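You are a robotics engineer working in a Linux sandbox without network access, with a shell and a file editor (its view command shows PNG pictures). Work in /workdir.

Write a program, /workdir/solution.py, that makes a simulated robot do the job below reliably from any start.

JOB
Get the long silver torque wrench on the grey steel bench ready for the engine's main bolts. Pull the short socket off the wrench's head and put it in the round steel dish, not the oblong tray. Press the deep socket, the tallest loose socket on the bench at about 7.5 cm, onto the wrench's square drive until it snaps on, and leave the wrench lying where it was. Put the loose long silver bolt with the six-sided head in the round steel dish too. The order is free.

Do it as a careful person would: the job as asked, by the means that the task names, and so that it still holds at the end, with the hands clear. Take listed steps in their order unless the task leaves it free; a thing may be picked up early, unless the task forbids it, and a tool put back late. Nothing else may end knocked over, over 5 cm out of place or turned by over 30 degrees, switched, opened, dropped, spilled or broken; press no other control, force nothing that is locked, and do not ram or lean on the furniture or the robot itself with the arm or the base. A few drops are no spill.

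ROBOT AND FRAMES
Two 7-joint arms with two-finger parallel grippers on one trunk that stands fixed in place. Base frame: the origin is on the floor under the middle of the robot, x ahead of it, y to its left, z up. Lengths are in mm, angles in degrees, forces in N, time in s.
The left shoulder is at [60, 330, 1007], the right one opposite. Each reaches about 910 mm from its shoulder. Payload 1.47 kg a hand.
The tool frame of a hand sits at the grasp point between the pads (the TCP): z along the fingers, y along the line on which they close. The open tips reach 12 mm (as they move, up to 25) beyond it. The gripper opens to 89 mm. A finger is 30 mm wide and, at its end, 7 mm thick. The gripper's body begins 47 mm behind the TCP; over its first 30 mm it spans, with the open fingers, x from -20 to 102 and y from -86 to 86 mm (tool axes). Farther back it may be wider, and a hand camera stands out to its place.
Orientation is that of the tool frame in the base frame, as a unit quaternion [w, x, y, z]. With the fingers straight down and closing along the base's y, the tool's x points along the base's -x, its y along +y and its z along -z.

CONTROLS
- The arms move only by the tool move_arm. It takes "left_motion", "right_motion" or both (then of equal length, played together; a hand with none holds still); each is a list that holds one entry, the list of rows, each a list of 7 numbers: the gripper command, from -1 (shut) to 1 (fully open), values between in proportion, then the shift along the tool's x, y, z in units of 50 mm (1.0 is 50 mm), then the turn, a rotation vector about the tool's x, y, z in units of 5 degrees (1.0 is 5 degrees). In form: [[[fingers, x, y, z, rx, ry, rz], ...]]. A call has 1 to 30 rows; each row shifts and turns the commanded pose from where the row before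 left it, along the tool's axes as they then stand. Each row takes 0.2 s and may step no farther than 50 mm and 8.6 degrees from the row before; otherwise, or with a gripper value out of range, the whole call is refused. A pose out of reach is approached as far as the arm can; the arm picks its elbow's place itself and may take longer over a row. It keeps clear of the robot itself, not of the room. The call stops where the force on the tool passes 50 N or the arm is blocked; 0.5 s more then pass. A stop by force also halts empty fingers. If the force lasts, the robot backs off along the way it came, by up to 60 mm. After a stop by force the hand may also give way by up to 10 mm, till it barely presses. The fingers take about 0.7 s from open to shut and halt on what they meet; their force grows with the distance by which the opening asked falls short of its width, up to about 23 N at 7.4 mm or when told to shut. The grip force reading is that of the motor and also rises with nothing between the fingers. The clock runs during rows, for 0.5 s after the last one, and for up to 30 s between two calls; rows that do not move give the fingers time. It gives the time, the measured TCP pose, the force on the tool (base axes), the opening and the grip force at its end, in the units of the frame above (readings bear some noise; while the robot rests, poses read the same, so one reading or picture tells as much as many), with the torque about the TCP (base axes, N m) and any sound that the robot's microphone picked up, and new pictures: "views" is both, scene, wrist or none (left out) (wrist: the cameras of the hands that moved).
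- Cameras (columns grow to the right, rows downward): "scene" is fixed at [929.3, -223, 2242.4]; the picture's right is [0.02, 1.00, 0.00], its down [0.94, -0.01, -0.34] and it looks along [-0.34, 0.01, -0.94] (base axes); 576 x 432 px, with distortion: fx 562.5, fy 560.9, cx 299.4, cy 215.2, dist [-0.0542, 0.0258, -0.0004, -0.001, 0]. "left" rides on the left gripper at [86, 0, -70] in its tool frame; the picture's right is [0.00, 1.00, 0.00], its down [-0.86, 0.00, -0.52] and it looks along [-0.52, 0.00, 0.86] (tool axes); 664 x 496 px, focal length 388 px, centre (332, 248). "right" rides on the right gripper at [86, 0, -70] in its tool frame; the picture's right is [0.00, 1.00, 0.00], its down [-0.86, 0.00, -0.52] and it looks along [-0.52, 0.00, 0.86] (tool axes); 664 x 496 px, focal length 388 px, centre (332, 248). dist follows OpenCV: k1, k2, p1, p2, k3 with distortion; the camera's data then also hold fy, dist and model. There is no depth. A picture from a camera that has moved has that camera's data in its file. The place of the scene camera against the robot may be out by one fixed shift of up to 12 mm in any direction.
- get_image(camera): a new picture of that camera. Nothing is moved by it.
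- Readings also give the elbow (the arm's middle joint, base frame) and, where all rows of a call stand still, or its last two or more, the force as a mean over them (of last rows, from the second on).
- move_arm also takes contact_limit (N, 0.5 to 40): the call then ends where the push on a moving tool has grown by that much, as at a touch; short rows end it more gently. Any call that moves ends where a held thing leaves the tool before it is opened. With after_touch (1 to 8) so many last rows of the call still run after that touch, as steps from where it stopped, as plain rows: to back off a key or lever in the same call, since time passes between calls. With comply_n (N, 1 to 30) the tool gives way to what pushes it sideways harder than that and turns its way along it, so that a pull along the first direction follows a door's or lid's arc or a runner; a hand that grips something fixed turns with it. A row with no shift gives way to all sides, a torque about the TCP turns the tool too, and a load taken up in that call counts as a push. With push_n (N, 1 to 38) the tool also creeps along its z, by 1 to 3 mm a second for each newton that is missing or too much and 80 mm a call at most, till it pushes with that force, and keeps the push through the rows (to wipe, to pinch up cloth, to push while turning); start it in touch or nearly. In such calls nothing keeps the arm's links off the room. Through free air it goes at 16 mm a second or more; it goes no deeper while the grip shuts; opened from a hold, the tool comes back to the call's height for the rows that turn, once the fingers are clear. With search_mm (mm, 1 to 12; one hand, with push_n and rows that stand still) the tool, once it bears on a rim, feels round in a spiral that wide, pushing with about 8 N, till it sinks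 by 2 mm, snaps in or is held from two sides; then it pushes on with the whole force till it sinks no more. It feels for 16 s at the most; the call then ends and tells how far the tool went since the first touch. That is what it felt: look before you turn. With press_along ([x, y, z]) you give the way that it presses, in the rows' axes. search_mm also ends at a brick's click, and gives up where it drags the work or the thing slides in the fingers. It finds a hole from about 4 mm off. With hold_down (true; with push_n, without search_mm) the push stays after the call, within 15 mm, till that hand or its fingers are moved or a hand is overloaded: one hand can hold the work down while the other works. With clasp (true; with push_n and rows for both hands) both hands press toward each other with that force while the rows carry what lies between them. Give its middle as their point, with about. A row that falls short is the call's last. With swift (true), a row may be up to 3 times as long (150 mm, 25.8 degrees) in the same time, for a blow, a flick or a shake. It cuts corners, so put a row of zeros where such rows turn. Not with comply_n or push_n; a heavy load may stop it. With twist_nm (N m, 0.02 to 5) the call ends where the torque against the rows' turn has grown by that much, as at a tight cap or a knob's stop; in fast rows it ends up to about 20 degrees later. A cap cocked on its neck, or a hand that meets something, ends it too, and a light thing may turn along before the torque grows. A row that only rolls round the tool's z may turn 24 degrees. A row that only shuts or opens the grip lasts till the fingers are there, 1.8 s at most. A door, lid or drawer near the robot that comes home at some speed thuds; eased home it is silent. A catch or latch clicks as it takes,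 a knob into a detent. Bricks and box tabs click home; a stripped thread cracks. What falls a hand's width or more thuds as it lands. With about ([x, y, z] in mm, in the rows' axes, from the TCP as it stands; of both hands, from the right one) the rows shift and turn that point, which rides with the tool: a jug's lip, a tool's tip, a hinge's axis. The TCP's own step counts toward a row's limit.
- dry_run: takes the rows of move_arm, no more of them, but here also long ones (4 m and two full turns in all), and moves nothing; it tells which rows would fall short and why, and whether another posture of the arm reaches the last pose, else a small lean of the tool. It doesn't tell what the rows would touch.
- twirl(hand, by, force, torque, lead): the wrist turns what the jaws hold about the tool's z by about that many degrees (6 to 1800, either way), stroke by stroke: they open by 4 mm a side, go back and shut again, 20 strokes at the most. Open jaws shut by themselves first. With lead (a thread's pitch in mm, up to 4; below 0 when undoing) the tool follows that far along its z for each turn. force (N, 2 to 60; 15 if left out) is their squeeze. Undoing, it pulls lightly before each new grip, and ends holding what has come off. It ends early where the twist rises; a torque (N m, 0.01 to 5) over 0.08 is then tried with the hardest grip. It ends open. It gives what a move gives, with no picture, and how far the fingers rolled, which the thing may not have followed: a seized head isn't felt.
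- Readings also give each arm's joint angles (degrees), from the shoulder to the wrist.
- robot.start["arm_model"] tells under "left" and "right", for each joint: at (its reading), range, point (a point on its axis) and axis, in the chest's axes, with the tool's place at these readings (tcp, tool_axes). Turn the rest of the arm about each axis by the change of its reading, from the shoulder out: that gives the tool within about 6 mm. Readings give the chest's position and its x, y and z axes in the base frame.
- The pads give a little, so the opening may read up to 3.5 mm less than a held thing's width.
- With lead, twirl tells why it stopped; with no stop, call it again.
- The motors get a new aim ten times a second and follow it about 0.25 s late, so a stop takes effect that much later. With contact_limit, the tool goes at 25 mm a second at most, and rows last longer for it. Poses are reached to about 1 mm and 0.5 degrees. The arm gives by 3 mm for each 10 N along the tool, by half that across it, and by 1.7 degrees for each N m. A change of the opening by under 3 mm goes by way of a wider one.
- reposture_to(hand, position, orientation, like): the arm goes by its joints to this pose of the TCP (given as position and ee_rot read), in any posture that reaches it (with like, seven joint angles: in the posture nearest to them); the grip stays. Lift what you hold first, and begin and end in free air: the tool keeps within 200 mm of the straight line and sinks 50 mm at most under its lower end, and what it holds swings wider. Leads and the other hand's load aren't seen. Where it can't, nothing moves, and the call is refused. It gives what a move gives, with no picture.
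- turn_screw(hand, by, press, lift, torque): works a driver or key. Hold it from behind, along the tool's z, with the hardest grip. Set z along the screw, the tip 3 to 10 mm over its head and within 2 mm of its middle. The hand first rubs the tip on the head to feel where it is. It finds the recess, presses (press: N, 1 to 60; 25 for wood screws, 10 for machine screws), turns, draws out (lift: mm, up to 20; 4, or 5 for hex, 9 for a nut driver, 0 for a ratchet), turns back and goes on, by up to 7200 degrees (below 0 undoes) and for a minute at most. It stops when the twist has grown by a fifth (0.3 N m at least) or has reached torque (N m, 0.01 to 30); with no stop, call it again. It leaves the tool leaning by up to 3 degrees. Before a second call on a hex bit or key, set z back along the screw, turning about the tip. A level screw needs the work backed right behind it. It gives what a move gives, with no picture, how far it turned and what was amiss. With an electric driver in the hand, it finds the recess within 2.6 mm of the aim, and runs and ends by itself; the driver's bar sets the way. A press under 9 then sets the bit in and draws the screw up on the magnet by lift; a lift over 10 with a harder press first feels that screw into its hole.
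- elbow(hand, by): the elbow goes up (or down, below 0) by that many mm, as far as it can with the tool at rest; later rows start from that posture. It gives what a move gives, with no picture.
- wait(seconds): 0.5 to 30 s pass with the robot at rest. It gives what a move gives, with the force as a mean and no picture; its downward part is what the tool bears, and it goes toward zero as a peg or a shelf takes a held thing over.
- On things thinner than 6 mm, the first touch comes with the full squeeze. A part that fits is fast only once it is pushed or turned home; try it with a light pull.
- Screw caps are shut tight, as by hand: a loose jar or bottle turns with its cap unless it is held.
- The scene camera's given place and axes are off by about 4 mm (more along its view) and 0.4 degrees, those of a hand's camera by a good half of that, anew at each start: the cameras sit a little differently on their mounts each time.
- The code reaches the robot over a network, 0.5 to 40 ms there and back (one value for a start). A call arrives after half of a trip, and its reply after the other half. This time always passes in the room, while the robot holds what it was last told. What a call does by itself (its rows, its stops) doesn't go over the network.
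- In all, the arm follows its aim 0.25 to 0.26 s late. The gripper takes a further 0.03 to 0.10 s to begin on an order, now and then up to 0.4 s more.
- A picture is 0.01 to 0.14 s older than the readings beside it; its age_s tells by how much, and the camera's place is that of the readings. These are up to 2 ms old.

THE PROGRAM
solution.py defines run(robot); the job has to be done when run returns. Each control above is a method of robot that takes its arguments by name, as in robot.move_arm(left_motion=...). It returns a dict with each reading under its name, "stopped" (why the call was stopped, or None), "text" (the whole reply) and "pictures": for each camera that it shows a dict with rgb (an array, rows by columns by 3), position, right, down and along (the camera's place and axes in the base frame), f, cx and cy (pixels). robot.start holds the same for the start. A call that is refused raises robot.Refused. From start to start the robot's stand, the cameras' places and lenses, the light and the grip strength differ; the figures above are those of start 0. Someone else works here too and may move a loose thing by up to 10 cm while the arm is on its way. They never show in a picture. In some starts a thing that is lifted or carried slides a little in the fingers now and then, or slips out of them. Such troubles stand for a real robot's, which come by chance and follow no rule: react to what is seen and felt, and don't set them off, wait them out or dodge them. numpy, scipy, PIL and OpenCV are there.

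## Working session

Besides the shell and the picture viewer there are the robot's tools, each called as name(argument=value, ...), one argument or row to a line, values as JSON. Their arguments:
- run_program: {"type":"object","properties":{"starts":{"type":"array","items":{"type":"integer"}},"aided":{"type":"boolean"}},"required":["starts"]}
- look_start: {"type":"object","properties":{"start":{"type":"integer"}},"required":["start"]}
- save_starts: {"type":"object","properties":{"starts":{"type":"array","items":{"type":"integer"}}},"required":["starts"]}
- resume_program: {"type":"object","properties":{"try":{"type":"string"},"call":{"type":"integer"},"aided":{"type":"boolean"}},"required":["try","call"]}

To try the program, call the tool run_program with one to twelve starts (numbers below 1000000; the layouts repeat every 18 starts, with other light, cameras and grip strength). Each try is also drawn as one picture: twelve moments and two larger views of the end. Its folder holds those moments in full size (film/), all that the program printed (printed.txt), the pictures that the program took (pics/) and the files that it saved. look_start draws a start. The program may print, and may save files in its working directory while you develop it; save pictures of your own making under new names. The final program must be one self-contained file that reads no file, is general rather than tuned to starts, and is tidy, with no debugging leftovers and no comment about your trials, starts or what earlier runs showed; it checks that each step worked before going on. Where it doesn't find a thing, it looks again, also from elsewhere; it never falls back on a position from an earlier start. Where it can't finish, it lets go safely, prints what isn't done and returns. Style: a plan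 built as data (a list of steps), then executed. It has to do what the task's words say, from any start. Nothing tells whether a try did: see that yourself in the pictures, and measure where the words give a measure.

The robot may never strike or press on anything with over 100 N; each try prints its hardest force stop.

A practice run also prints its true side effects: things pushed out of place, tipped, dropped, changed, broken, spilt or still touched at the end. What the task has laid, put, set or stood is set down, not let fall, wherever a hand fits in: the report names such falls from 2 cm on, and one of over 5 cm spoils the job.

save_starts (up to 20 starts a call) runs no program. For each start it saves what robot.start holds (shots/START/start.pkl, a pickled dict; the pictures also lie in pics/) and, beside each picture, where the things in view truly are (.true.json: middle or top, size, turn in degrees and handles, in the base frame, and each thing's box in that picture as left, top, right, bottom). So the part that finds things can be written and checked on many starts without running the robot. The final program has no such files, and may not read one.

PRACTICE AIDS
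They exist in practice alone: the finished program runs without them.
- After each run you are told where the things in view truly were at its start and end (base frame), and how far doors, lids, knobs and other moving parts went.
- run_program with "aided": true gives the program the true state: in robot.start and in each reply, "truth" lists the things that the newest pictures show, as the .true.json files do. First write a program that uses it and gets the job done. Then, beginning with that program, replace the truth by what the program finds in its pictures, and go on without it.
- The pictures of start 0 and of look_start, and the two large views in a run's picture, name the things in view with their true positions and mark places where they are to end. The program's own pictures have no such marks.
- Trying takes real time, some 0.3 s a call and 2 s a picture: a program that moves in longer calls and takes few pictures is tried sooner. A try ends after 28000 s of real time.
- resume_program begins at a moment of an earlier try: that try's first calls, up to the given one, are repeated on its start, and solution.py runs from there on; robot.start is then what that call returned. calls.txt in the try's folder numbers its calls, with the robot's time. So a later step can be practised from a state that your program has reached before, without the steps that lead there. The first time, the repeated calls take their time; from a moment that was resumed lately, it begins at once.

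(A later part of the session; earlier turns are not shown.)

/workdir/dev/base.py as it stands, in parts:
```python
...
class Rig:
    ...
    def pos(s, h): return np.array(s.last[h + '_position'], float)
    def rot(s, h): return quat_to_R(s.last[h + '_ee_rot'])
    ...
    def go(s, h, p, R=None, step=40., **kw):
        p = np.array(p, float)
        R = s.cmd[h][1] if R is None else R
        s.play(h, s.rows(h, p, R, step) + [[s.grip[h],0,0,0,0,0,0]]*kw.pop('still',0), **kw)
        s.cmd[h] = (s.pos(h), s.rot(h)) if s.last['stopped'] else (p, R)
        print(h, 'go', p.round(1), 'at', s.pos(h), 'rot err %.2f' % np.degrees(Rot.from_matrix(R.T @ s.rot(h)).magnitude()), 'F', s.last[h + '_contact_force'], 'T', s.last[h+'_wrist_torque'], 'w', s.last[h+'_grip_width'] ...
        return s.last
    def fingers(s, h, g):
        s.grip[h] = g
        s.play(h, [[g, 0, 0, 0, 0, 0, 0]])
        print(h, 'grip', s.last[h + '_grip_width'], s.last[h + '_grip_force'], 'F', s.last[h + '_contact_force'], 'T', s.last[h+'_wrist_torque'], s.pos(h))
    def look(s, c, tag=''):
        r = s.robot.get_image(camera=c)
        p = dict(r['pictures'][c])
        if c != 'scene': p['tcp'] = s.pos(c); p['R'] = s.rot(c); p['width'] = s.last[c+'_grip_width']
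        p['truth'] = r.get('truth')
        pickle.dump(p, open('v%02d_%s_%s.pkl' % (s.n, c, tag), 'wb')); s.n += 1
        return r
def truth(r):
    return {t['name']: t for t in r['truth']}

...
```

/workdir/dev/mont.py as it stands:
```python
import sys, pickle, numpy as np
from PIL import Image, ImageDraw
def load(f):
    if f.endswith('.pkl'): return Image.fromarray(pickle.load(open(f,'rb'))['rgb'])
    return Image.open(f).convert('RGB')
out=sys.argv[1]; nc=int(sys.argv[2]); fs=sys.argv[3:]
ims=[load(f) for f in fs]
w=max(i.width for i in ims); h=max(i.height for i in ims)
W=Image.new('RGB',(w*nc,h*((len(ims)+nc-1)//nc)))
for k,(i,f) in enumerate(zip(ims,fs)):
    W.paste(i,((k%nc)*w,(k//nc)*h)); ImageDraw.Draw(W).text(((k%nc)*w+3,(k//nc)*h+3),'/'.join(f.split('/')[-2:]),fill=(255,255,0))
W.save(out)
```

View /tmp/a.png

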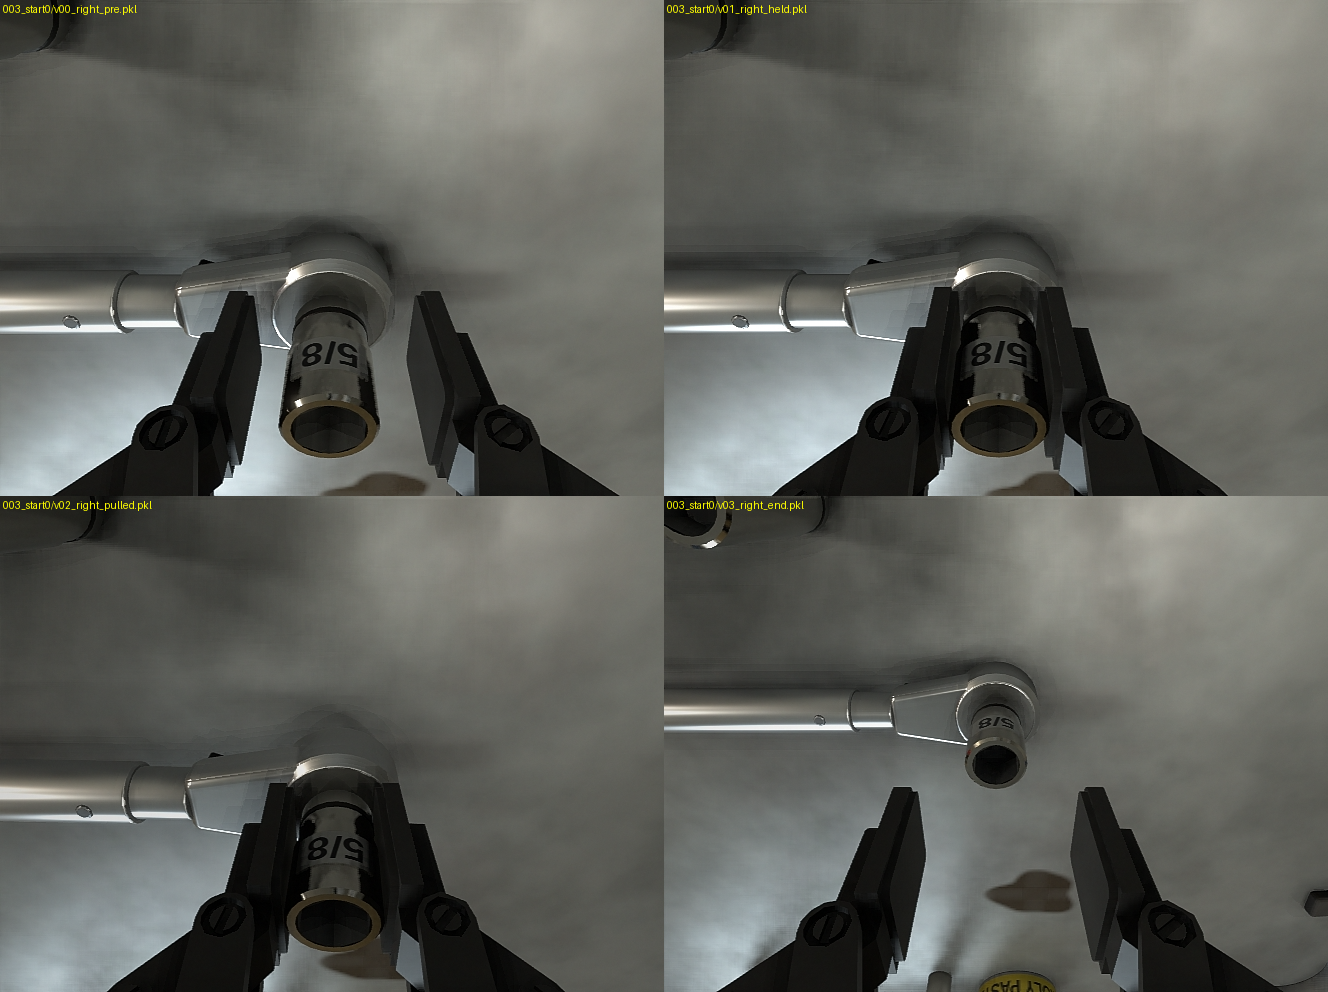

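```bash
cd /workdir; cat > dev/ik.py <<'EOF'
import pickle, numpy as np
from scipy.spatial.transform import Rotation as Rot
from scipy.optimize import least_squares
S=pickle.load(open('/workdir/shots/0/start.pkl','rb'))
M=S['arm_model']
def fk(h,q):
    m=M[h]; R=np.eye(3); t=np.zeros(3); pts=[]
    for a,p,ax,qi in zip(m['at'],m['point'],m['axis'],q):
        pts.append(R@np.array(p)+t+[0,0,1007])
        Ri=Rot.from_rotvec(np.array(ax)/np.linalg.norm(ax)*np.radians(qi-a)).as_matrix()
        t=t+R@(np.array(p)-Ri@np.array(p)); R=R@Ri
    return R@np.array(m['tcp'])+t+[0,0,1007], R@np.array(m['tool_axes']).T, pts
DOWN = np.array([[-1., 0, 0], [0, 1, 0], [0, 0, -1]])
def down(yaw=0., pitch=0.):
    return Rot.from_euler('z', yaw, degrees=True).as_matrix() @ DOWN @ Rot.from_euler('y', pitch, degrees=True).as_matrix()
def ik(h,p,R):
    m=M[h]; lo,hi=np.array(m['range']).T
    best=None
    for j7 in (-90,0,90):
        q0=np.array([0,20,0,90,0,60,j7],float)
        def f(q):
            pp,RR,_=fk(h,q)
            return np.r_[pp-p,200*Rot.from_matrix(R.T@RR).as_rotvec(),0.002*q[[2,4]]]
        r=least_squares(f,q0,bounds=(lo,hi))
        e=np.linalg.norm(r.fun[:6])
        if best is None or e<best[0]-0.05: best=(e,r.x)
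    return best
if __name__=='__main__':
    for y in (-200,-100):
        az=np.degrees(np.arctan2(y-330,600))
        for t in (0,10,20,30,40,50):
            e,q=ik('left',np.array([660,y,855]),down(az+180,t)); print('L head',y,t,round(e,1),q.round(0))
    for y in (-315,-365,-415):
        az=np.degrees(np.arctan2(y-330,500))
        for t in (20,30,40,50,60,70):
            e,q=ik('left',np.array([559,y,835]),down(az+180,t)); print('L dish',y,t,round(e,1),q.round(0))
    for z in (830,900,1000,1100):
        for t in (0,31):
            r=500
            while ik('right',np.array([60+r,-330,z]),down(180,t))[0]<1: r+=20
            print('reach',z,t,r-20)
EOF
python3 dev/ik.py
```

```text
L head -200 0 51.3 [41. 74. -0. 23.  0. 72. -0.]
L head -200 10 24.8 [41. 74. -0. 23.  0. 68. -0.]
L head -200 20 0.0 [41. 70.  0. 32.  0. 58. -0.]
L head -200 30 0.0 [41. 56.  0. 62.  0. 32. -0.]
L head -200 40 0.0 [41. 53.  0. 75.  0. 12. -0.]
L head -200 50 0.0 [41. 53.  0. 82.  0. -5. -0.]
L head -100 0 12.4 [36. 72. -0. 23.  0. 82. -0.]
L head -100 10 0.0 [36. 56.  0. 54.  0. 60. -0.]
L head -100 20 0.0 [36. 46.  0. 74.  0. 39. -0.]
L head -100 30 0.0 [36. 42.  0. 87.  0. 20. -0.]
L head -100 40 0.0 [36. 41.  0. 96.  0.  3. -0.]
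L head -100 50 0.0 [ 36.  43.   0. 102.  -0. -14.   0.]
L dish -315 20 8.0 [52. 77. -0. 23.  0. 58.  0.]
L dish -315 30 0.0 [52. 63. -0. 53. -0. 34.  0.]
L dish -315 40 0.0 [52. 58. -0. 68. -0. 14.  0.]
L dish -315 50 0.0 [52. 58. -0. 76. -0. -4.  0.]
L dish -315 60 0.0 [ 52.  61.  -0.  78.   0. -19.   0.]
L dish -315 70 0.0 [ 52.  67.  -0.  76.   0. -33.  -0.]
L dish -365 20 36.4 [54. 79. -0. 23.  0. 51.  0.]
L dish -365 30 13.2 [54. 80. -0. 23.  0. 44.  0.]
L dish -365 40 0.0 [54. 72. -0. 43. -0. 25.  0.]
L dish -365 50 0.0 [54. 68. -0. 56. -0.  5.  0.]
L dish -365 60 0.0 [ 54.  70.  -0.  60.   0. -11.   0.]
L dish -365 70 0.0 [ 54.  76.  -0.  58.   0. -24.   0.]
L dish -415 20 67.1 [56. 80. -0. 23.  0. 45.  0.]
L dish -415 30 45.8 [56. 82. -0. 23.  0. 38.  0.]
L dish -415 40 27.1 [56. 84. -0. 23.  0. 30.  0.]
L dish -415 50 12.9 [56. 86. -0. 23.  0. 19.  0.]
L dish -415 60 6.1 [56. 90. -0. 23.  0.  7.  0.]
L dish -415 70 9.1 [56. 94. -0. 23.  0. -6.  0.]
reach 830 0 720
reach 830 31 840
reach 900 0 700
reach 900 31 820
reach 1000 0 680
reach 1000 31 820
reach 1100 0 620
reach 1100 31 780
```

```bash
cd /workdir && cat dev/base.py > solution.py; cat >> solution.py <<'EOF'

def show(r, names=('torque wrench','socket','deep socket','spare main bolt')):
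    for t in r['truth']:
        if t['name'] in names and t['centre'][0]<800: print('   ', t['name'], t['centre'], t['yaw'], t['tilt'])
def run(robot):
    g = Rig(robot)
    T = truth(robot.start)
    s = np.array([660.,-200,845]); d = np.array([570.,-280,837]); b = np.array(T['spare main bolt']['centre'])
    g.go('right', [560, -350, 1050], down(90))
    g.fingers('right', -1)
    g.go('right', [s[0], s[1]-150, 880], down(90), still=2)
    az = np.degrees(np.arctan2(s[1]-330, s[0]-60))
    R = down(az+180, 30)
    g.go('left', [520, 100, 1050], down(90, 15))
    g.grip['left']=0.1
    tcp = np.array([s[0], s[1], 850.]) - 8*R[:,2]
    g.go('left', tcp+[0,0,90], R, still=2)
    g.look('left','above'); g.look('right','hold')
    g.go('right', [s[0], s[1]-150, 840], contact_limit=4)
    g.last = robot.move_arm(right_motion=[[[-1,0,0,0,0,0,0]]*6], push_n=22, hold_down=True); print(g.last['text'])
    g.go('left', tcp, R, step=15, still=2)
    g.look('left','pre')
    g.fingers('left', -1)
    g.look('left','held'); g.look('scene')
    for z in [2,4,6,8,10,12,14,17,20,30]:
        g.go('left', tcp+[0,0,z], still=3); print('   right F', g.last['right_contact_force'], g.pos('right'))
    show(g.look('left', 'pulled')); g.look('right','pulled')
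    g.go('left', tcp+[0,100,30])
    g.go('left', tcp+[-40,120,-15])
    g.go('left', tcp+[-40,120,-35], contact_limit=3)
    g.fingers('left', 0.1)
    g.go('left', tcp+[-40,120,60])
    show(g.look('left','set'))
    g.go('left', [450, 250, 1050], down(160, 15))
    g.cmd['right']=(g.pos('right'), g.rot('right'))
    g.go('right', [s[0], s[1]-150, 950])
    g.fingers('right', 1)
    R = down(180, 31.2)
    def over(p, h, R):
        return np.array([p[0], p[1], p[2]+h]) - R@[86,0,-70]
    g.go('right', over([660,-200,837],160,R), R, still=2); g.look('right','drive')
    g.go('right', over([570,-280,875],130,R), R, still=2); g.look('right','deep')
    R = down(180)
    g.grip['right']=0.1
    g.go('right', [570,-280,920], R, still=2); g.look('right','deep2')
    g.go('right', [570,-280,860], R, step=15, still=2)
    g.fingers('right', -1); g.look('right','deepheld')
    g.go('right', [570,-280,910], R, step=15, still=2)
    g.go('right', [660,-200,910], R, step=15, still=2); show(g.look('right','overdrive'))
    g.go('right', [660,-200,880], R, contact_limit=4)
    g.look('right','touch')
    g.last = robot.move_arm(right_motion=[[[-1,0,0,0,0,0,0]]*6], push_n=25, search_mm=4); print(g.last['text'])
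    show(g.look('right','pressed'))
    g.cmd['right']=(g.pos('right'), g.rot('right'))
    p=g.pos('right')
    for z in (1,3,5): g.go('right', p+[0,0,z], still=3)
    g.go('right', p, still=3)
    g.fingers('right', 0.1)
    g.go('right', p+[0,0,70], still=3)
    show(g.look('right','end'))
EOF
```

```text
(no output)
```

run_program(
  starts=[0],
  aided=true,
)

```text
start 0: the program ran to its end; ended at 88 s after 58 calls; force stops 0; side effects: deep socket tipped; picture: runs/004_start0/film.png
truly, at the start (base frame, mm): torque wrench middle [660.0, -353.0, 818.0], turned -90.0 degrees; spare main bolt middle [569.0, 262.0, 808.0], turned 0.0 degrees; steel parts dish middle [559.0, -415.0, 821.0], turned -90.0 degrees; socket middle [660.0, -200.0, 845.0], turned -90.0 degrees; deep socket middle [570.0, -280.0, 837.0], turned -90.0 degrees
truly, at the end (base frame, mm): torque wrench middle [661.0, -314.0, 818.0], turned -87.0 degrees; spare main bolt middle [569.0, 262.0, 808.0], turned 0.0 degrees; steel parts dish middle [559.0, -415.0, 821.0], turned -90.0 degrees; socket middle [625.0, -86.0, 820.0], turned -87.0 degrees; deep socket middle [532.0, -275.0, 813.0], turned -90.0 degrees; new valve lifter middle [935.0, -250.0, 824.0], turned -90.0 degrees; moly paste tin middle [960.0, -180.0, 814.0], turned -90.0 degrees; main bearing shell middle [937.0, -30.0, 810.0], turned 0.0 degrees; socket middle [945.0, -370.0, 820.0], turned -90.0 degrees; paste brush middle [820.0, 112.0, 805.0], turned -85.0 degrees; torque setting grip middle [672.0, -551.0, 815.0], turned to 200.0 degrees (shut 0.0, open 300.0); socket middle [945.0, -420.0, 820.0], turned -90.0 degrees; main bearing shell middle [936.0, 64.0, 810.0], turned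 15.0 degrees
truly, parts that move: torque setting grip turns from 0 (shut) to 300 (open) degrees: 200 at the start, 200 to 200.3 on the way, 200 at the end; fastener drawer slides from 0 (shut) to 360 (open) mm: 0 at the start, 0 to 0 on the way, 0 at the end; gasket drawer slides from 0 (shut) to 360 (open) mm: 0 at the start, 0 to 0 on the way, 0 at the end

    socket [625.0, -86.0, 820.0] -87.0 0
    deep socket [532.0, -275.0, 813.0] -90.0 89
right go [ 660. -200.  880.] at [ 656.6 -205.1  861.7] rot err 1.04 F [0.2, -0.2, 1.1] T [0.03, 0.0, 0.0] w 0.1 [10.3, 33.4, 2.0, 88.1, -1.4, 59.4, 13.1] t 61.0 []
clock: 78.9
left_position: [452.3, 248.9, 1053.2]
left_ee_rot: [0.021, 0.976, -0.175, 0.126]
left_contact_force: [-0.6, 0.3, 0.4]
left_mean force: [-0.01, 0.0, -0.05]
left_wrist_torque: [-0.02, 0.02, 0.03]
left_grip_width: 49.1
left_grip_force: 0.1
left_joint angles: [25.8, -27.6, -12.6, 132.7, -5.1, 59.7, -4.6]
left_elbow: [-14.5, 379.8, 1291.9]
right_position: [656.3, -204.2, 847.5]
right_ee_rot: [0.007, 1.0, -0.017, -0.004]
right_contact_force: [0.3, -4.4, 9.2]
right_mean force: [-0.38, -0.76, 7.47]
right_wrist_torque: [-0.06, -0.12, -0.03]
right_grip_width: 0.1
right_grip_force: 17.5
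right_joint angles: [10.9, 34.2, 1.5, 89.4, -1.7, 57.0, 15.1]
right_elbow: [262.8, -292.4, 1220.1]
right joints allow a turn about the tool's z of: [190.0, -210.0]
the right tool went since the first touch: [-0.9, 0.8, -0.1]
chest position: [-0.2, 0.1, 1007.1]
chest axes: [[1.0, 0.0, 0.0002], [0.0, 1.0, 0.0], [-0.0002, 0.0, 1.0]]
    torque wrench [661.0, -320.0, 818.0] -87.0 0
    spare main bolt [569.0, 262.0, 808.0] 0.0 86
    socket [625.0, -86.0, 820.0] -87.0 0
    deep socket [532.0, -275.0, 813.0] -90.0 89
right go [ 656.3 -204.2  848.5] at [ 655.9 -203.1  847.3] rot err 1.28 F [1.6, -3.3, 7.1] T [-0.07, -0.09, -0.03] w 0.1 [10.9, 34.0, 1.7, 89.8, -2.0, 56.6, 14.1] t 80.3 []
right go [ 656.3 -204.2  850.5] at [ 655.9 -202.2  847.3] rot err 1.37 F [0.5, -4.0, 4.9] T [-0.05, -0.11, -0.04] w 0.1 [11.0, 34.2, 1.7, 89.5, -2.0, 57.0, 14.1] t 81.6 []
right go [ 656.3 -204.2  852.5] at [ 655.  -200.1  847.6] rot err 1.52 F [0.3, -1.7, 3.0] T [-0.02, -0.05, -0.05] w 0.1 [10.7, 34.3, 2.0, 89.1, -1.5, 57.6, 13.8] t 82.9 []
right go [ 656.3 -204.2  847.5] at [ 654.9 -200.1  847.5] rot err 1.45 F [-2.8, -2.4, 9.8] T [-0.05, -0.08, -0.01] w 0.1 [10.8, 34.2, 2.0, 89.4, -1.5, 57.1, 13.8] t 84.2 []
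right grip 48.1 0.0 F [1.2, -1.9, 0.7] T [-0.12, 0.0, -0.04] [ 655.3 -201.4  847.3]
right go [ 656.3 -204.2  917.5] at [ 653.7 -199.4  912.1] rot err 1.84 F [0.0, -0.2, -1.2] T [0.01, 0.02, -0.02] w 48.9 [10.8, 30.4, 2.2, 84.4, -1.5, 66.4, 13.6] t 87.7 []
    torque wrench [661.0, -314.0, 818.0] -87.0 0
    spare main bolt [569.0, 262.0, 808.0] 0.0 86
    socket [625.0, -86.0, 820.0] -87.0 0
    deep socket [532.0, -275.0, 813.0] -90.0 89
```

```bash
cd /workdir; d=$(ls -d runs/*|tail -1); cat $d/printed.txt | grep -v -E "^(chest|left_(ee|joint|elbow|wrist)|right_(ee|joint|elbow))"; ls $d; python3 dev/mont.py /tmp/a.png 3 $d/v0[0-7]*.pkl;  python3 dev/mont.py /tmp/b.png 3 $d/v0[8-9]*.pkl $d/v1*.pkl
```

```text
right go [ 560. -350. 1050.] at [ 559.9 -348.7 1050.4] rot err 0.18 F [0.3, -0.3, 0.1] T [-0.01, 0.04, 0.03] w 88.8 [-2.4, 4.3, 0.3, 98.1, 0.0, 77.8, 88.0] t 3.7 []
right grip 0.0 14.1 F [0.3, 0.6, -0.6] T [-0.02, 0.0, 0.01] [ 560.3 -347.3 1049.2]
right go [ 660. -350.  880.] at [ 659.3 -350.1  878.6] rot err 0.20 F [0.3, 0.2, -0.3] T [0.0, 0.02, 0.0] w 0.0 [-1.9, 29.6, -0.1, 91.6, 0.1, 58.8, 88.0] t 7.7 []
left go [ 520.  100. 1050.] at [ 520.2  100.9 1049.5] rot err 0.37 F [0.4, 0.5, -0.2] T [-0.01, 0.02, 0.02] w 88.8 [22.5, 2.1, -2.0, 103.1, 14.9, 70.2, -73.7] t 10.6 []
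left go [ 657.  -197.4  946.9] at [ 656.5 -198.   948.3] rot err 0.22 F [-1.2, -0.5, 0.3] T [0.02, -0.01, 0.03] w 48.7 [44.9, 49.8, -6.1, 58.5, 6.4, 41.7, -2.7] t 13.3 []
STOP stopped in row 1 (right hand): the force on the tool changed by as much as was asked; the commanded pose now lies on the row's line, as far along as the tool got
right go [ 660. -350.  840.] at [ 660.  -349.1  850. ] rot err 0.23 F [-1.0, -0.9, 0.5] T [0.05, -0.01, -0.01] w 0.0 [-1.6, 31.8, -0.3, 92.9, 0.3, 55.3, 88.1] t 15.5 ["stopped in row 1 (right hand): the force on the tool changed by as much as was asked; the commanded pose now lies on the row's line, as far along as the tool got"]
clock: 17.2
left_position: [656.1, -197.5, 948.3]
left_contact_force: [-0.4, 0.5, 0.5]
left_mean force: [-0.1, 0.08, 0.07]
left_grip_width: 48.7
left_grip_force: 0.0
right_position: [660.8, -349.2, 849.9]
right_contact_force: [-11.1, 0.3, 22.9]
right_mean force: [-9.1, 0.12, 17.88]
right_still pressing with: 22
right_wrist_torque: [0.03, 0.31, -0.01]
right_grip_width: 0.0
right_grip_force: 14.1
right joints allow a turn about the tool's z of: [110.0, -290.0]
left go [ 657.  -197.4  856.9] at [ 656.  -196.9  858.4] rot err 0.25 F [0.9, -0.5, -0.3] T [-0.01, 0.0, 0.01] w 48.7 [44.6, 55.0, -5.0, 64.4, 6.6, 30.7, -3.3] t 19.5 []
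left grip 25.8 23.0 F [1.6, 0.6, 0.3] T [0.05, -0.02, -0.03] [ 656.8 -196.   859.4]
left go [ 657.  -197.4  858.9] at [ 656.9 -196.   859.4] rot err 0.36 F [1.5, 1.9, 0.1] T [0.01, -0.06, -0.03] w 25.8 [44.5, 54.8, -5.0, 64.5, 6.6, 30.6, -3.4] t 22.0 []
   right F [-9.7, -0.1, 21.6] [ 661.5 -349.1  849.9]
left go [ 657.  -197.4  860.9] at [ 656.9 -196.   859.4] rot err 0.36 F [0.7, 2.6, -0.8] T [-0.06, -0.08, -0.05] w 25.8 [44.5, 54.8, -5.0, 64.4, 6.6, 30.7, -3.4] t 23.3 []
   right F [-8.9, 0.3, 21.4] [ 661.5 -349.1  849.9]
left go [ 657.  -197.4  862.9] at [ 656.9 -196.   859.4] rot err 0.36 F [5.5, 1.3, -4.8] T [-0.08, -0.12, -0.05] w 25.8 [44.6, 54.8, -5.1, 64.5, 6.5, 30.7, -3.3] t 24.7 []
   right F [-11.1, -0.2, 22.6] [ 661.5 -349.1  849.9]
left go [ 657.  -197.4  864.9] at [ 657.  -196.1  859.5] rot err 0.26 F [3.4, 0.9, -4.8] T [-0.1, -0.16, -0.04] w 25.8 [44.5, 54.9, -5.0, 64.3, 6.5, 30.9, -3.3] t 26.0 []
   right F [-8.3, -0.1, 22.0] [ 661.6 -349.1  849.9]
left go [ 657.  -197.4  866.9] at [ 657.  -196.1  859.5] rot err 0.26 F [4.7, 0.3, -6.6] T [-0.1, -0.1, -0.05] w 25.8 [44.5, 54.9, -5.0, 64.2, 6.5, 31.0, -3.3] t 27.3 []
   right F [-10.5, 1.0, 22.4] [ 661.6 -349.1  849.9]
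left go [ 657.  -197.4  868.9] at [ 657.  -196.1  859.5] rot err 0.14 F [5.4, 0.0, -8.5] T [-0.1, -0.14, -0.02] w 25.8 [44.5, 55.0, -5.0, 64.1, 6.5, 31.2, -3.3] t 28.6 []
   right F [-10.2, 0.8, 21.7] [ 661.6 -349.1  849.9]
left go [ 657.  -197.4  870.9] at [ 657.  -196.1  859.5] rot err 0.18 F [6.2, -2.9, -10.1] T [-0.11, -0.14, -0.08] w 25.8 [44.5, 55.0, -5.0, 63.8, 6.5, 31.6, -3.2] t 29.9 []
   right F [-10.0, -0.7, 22.0] [ 661.6 -349.1  849.9]
left go [ 657.  -197.4  873.9] at [ 657.  -196.1  859.5] rot err 0.32 F [8.5, -3.5, -12.1] T [-0.1, -0.13, -0.07] w 25.8 [44.5, 55.1, -5.0, 63.6, 6.5, 31.9, -3.2] t 31.2 []
   right F [-10.1, 0.0, 22.0] [ 661.6 -349.1  849.9]
left go [ 657.  -197.4  876.9] at [ 656.4 -195.8  859.6] rot err 0.62 F [9.4, -4.0, -16.1] T [-0.08, -0.12, 0.03] w 25.8 [44.5, 55.0, -5.1, 63.6, 6.4, 32.1, -3.1] t 32.5 []
   right F [-10.6, 0.7, 23.3] [ 661.5 -348.8  849.9]
left go [ 657.  -197.4  886.9] at [ 655.4 -195.2  859.9] rot err 1.34 F [9.9, -5.2, -16.8] T [-0.1, -0.1, 0.07] w 25.8 [44.5, 55.2, -5.1, 62.9, 6.3, 33.4, -2.9] t 33.9 []
   right F [-11.6, 2.0, 23.8] [ 661.2 -348.2  849.8]
    torque wrench [661.0, -352.0, 818.0] -90.0 0
    spare main bolt [569.0, 262.0, 808.0] 0.0 86
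    socket [660.0, -199.0, 845.0] -90.0 0
    deep socket [570.0, -280.0, 837.0] -90.0 0
left go [657.  -97.4 886.9] at [656.3 -97.9 886.6] rot err 0.17 F [-0.1, 0.5, -2.3] T [-0.03, 0.04, -0.03] w 25.8 [36.4, 38.6, -1.2, 87.7, 8.9, 24.0, -12.9] t 35.2 ['heard: pop']
left go [617.  -77.4 841.9] at [617.4 -79.2 842.9] rot err 0.25 F [-0.8, -0.7, -0.7] T [0.02, 0.02, 0.04] w 25.8 [36.1, 35.3, 0.5, 101.6, 10.0, 13.1, -14.1] t 36.9 []
STOP stopped in row 1 (left hand): the force on the tool changed by as much as was asked; the commanded pose now lies on the row's line, as far along as the tool got
left go [617.  -77.4 821.9] at [616.7 -78.3 837.9] rot err 0.53 F [0.0, 0.4, -0.8] T [-0.03, 0.04, -0.03] w 25.8 [35.7, 35.7, 0.9, 102.0, 10.1, 12.2, -14.3] t 38.0 ["stopped in row 1 (left hand): the force on the tool changed by as much as was asked; the commanded pose now lies on the row's line, as far along as the tool got"]
left grip 49.1 0.1 F [0.3, 0.5, -0.4] T [-0.03, 0.03, -0.01] [617.4 -78.9 838.7]
left go [617.  -77.4 916.9] at [619.7 -77.2 917.4] rot err 0.16 F [0.0, 0.1, 0.1] T [0.06, 0.01, -0.03] w 49.1 [36.5, 28.2, -0.7, 99.4, 8.4, 22.4, -12.4] t 40.0 []
    torque wrench [661.0, -320.0, 818.0] -87.0 0
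    spare main bolt [569.0, 262.0, 808.0] 0.0 86
    socket [625.0, -86.0, 820.0] -87.0 0
    deep socket [570.0, -280.0, 837.0] -90.0 0
left go [ 450.  250. 1050.] at [ 451.2  249.4 1053. ] rot err 0.34 F [-0.2, 0.1, -0.5] T [-0.04, -0.02, 0.02] w 49.1 [25.8, -27.9, -12.7, 133.0, -5.1, 59.5, -4.6] t 42.5 []
right go [ 660. -350.  950.] at [ 656.4 -353.6  934.8] rot err 1.13 F [0.1, 0.2, -0.5] T [0.01, -0.01, -0.02] w 0.0 [-1.5, 25.9, -1.0, 87.6, 0.6, 66.3, 87.5] t 43.8 []
right grip 88.8 0.2 F [-0.4, -0.5, -0.3] T [-0.02, -0.02, 0.06] [ 656.4 -353.5  934.3]
right go [ 622.7 -200.   892.6] at [ 619.8 -203.7  875.3] rot err 1.19 F [-0.2, 0.2, 0.1] T [-0.02, 0.02, 0.0] w 88.8 [6.6, 13.7, 4.5, 127.3, -36.1, 11.7, 44.7] t 48.4 []
right go [ 532.7 -280.   900.6] at [ 529.8 -284.3  886.6] rot err 1.19 F [1.0, 0.1, -0.1] T [-0.02, 0.01, 0.0] w 88.8 [0.3, -4.7, 2.9, 150.1, -21.5, 4.9, 24.3] t 50.1 []
right go [ 570. -280.  920.] at [ 567.8 -284.4  903.6] rot err 1.01 F [0.8, 0.0, 0.4] T [0.01, 0.0, 0.02] w 49.0 [5.1, 12.0, 0.1, 112.7, -0.2, 56.3, 5.6] t 51.9 []
right go [ 570. -280.  860.] at [ 566.6 -283.   845.7] rot err 0.95 F [-1.3, 0.4, 4.6] T [0.13, 0.12, -0.02] w 49.2 [5.1, 16.7, 0.2, 116.7, -0.1, 47.6, 5.5] t 53.7 []
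right grip 0.1 17.6 F [-1.0, 0.5, 8.6] T [0.04, 0.14, 0.01] [ 566.9 -284.2  848. ]
right go [ 570. -280.  910.] at [ 566.5 -283.5  894. ] rot err 0.90 F [0.8, -0.5, -0.6] T [-0.02, -0.01, 0.01] w 0.1 [5.1, 12.4, 0.2, 113.8, -0.2, 54.6, 5.8] t 56.5 []
right go [ 660. -200.  910.] at [ 658.1 -204.2  892.2] rot err 1.04 F [0.1, -0.1, -0.3] T [0.01, 0.0, 0.0] w 0.1 [10.3, 31.9, 2.1, 85.4, -1.3, 63.7, 13.1] t 59.2 []
    torque wrench [661.0, -320.0, 818.0] -87.0 0
    spare main bolt [569.0, 262.0, 808.0] 0.0 86
    socket [625.0, -86.0, 820.0] -87.0 0
    deep socket [532.0, -275.0, 813.0] -90.0 89
right go [ 660. -200.  880.] at [ 656.6 -205.1  861.7] rot err 1.04 F [0.2, -0.2, 1.1] T [0.03, 0.0, 0.0] w 0.1 [10.3, 33.4, 2.0, 88.1, -1.4, 59.4, 13.1] t 61.0 []
clock: 78.9
left_position: [452.3, 248.9, 1053.2]
left_contact_force: [-0.6, 0.3, 0.4]
left_mean force: [-0.01, 0.0, -0.05]
left_grip_width: 49.1
left_grip_force: 0.1
right_position: [656.3, -204.2, 847.5]
right_contact_force: [0.3, -4.4, 9.2]
right_mean force: [-0.38, -0.76, 7.47]
right_wrist_torque: [-0.06, -0.12, -0.03]
right_grip_width: 0.1
right_grip_force: 17.5
right joints allow a turn about the tool's z of: [190.0, -210.0]
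the right tool went since the first touch: [-0.9, 0.8, -0.1]
    torque wrench [661.0, -320.0, 818.0] -87.0 0
    spare main bolt [569.0, 262.0, 808.0] 0.0 86
    socket [625.0, -86.0, 820.0] -87.0 0
    deep socket [532.0, -275.0, 813.0] -90.0 89
right go [ 656.3 -204.2  848.5] at [ 655.9 -203.1  847.3] rot err 1.28 F [1.6, -3.3, 7.1] T [-0.07, -0.09, -0.03] w 0.1 [10.9, 34.0, 1.7, 89.8, -2.0, 56.6, 14.1] t 80.3 []
right go [ 656.3 -204.2  850.5] at [ 655.9 -202.2  847.3] rot err 1.37 F [0.5, -4.0, 4.9] T [-0.05, -0.11, -0.04] w 0.1 [11.0, 34.2, 1.7, 89.5, -2.0, 57.0, 14.1] t 81.6 []
right go [ 656.3 -204.2  852.5] at [ 655.  -200.1  847.6] rot err 1.52 F [0.3, -1.7, 3.0] T [-0.02, -0.05, -0.05] w 0.1 [10.7, 34.3, 2.0, 89.1, -1.5, 57.6, 13.8] t 82.9 []
right go [ 656.3 -204.2  847.5] at [ 654.9 -200.1  847.5] rot err 1.45 F [-2.8, -2.4, 9.8] T [-0.05, -0.08, -0.01] w 0.1 [10.8, 34.2, 2.0, 89.4, -1.5, 57.1, 13.8] t 84.2 []
right grip 48.1 0.0 F [1.2, -1.9, 0.7] T [-0.12, 0.0, -0.04] [ 655.3 -201.4  847.3]
right go [ 656.3 -204.2  917.5] at [ 653.7 -199.4  912.1] rot err 1.84 F [0.0, -0.2, -1.2] T [0.01, 0.02, -0.02] w 48.9 [10.8, 30.4, 2.2, 84.4, -1.5, 66.4, 13.6] t 87.7 []
    torque wrench [661.0, -314.0, 818.0] -87.0 0
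    spare main bolt [569.0, 262.0, 808.0] 0.0 86
    socket [625.0, -86.0, 820.0] -87.0 0
    deep socket [532.0, -275.0, 813.0] -90.0 89
calls.txt
film
film.png
pics
printed.txt
solution.py
v00_left_above.pkl
v01_right_hold.pkl
v02_left_pre.pkl
v03_left_held.pkl
v04_scene_.pkl
v05_left_pulled.pkl
v06_right_pulled.pkl
v07_left_set.pkl
v08_right_drive.pkl
v09_right_deep.pkl
v10_right_deep2.pkl
v11_right_deepheld.pkl
v12_right_overdrive.pkl
v13_right_touch.pkl
v14_right_pressed.pkl
v15_right_end.pkl
```

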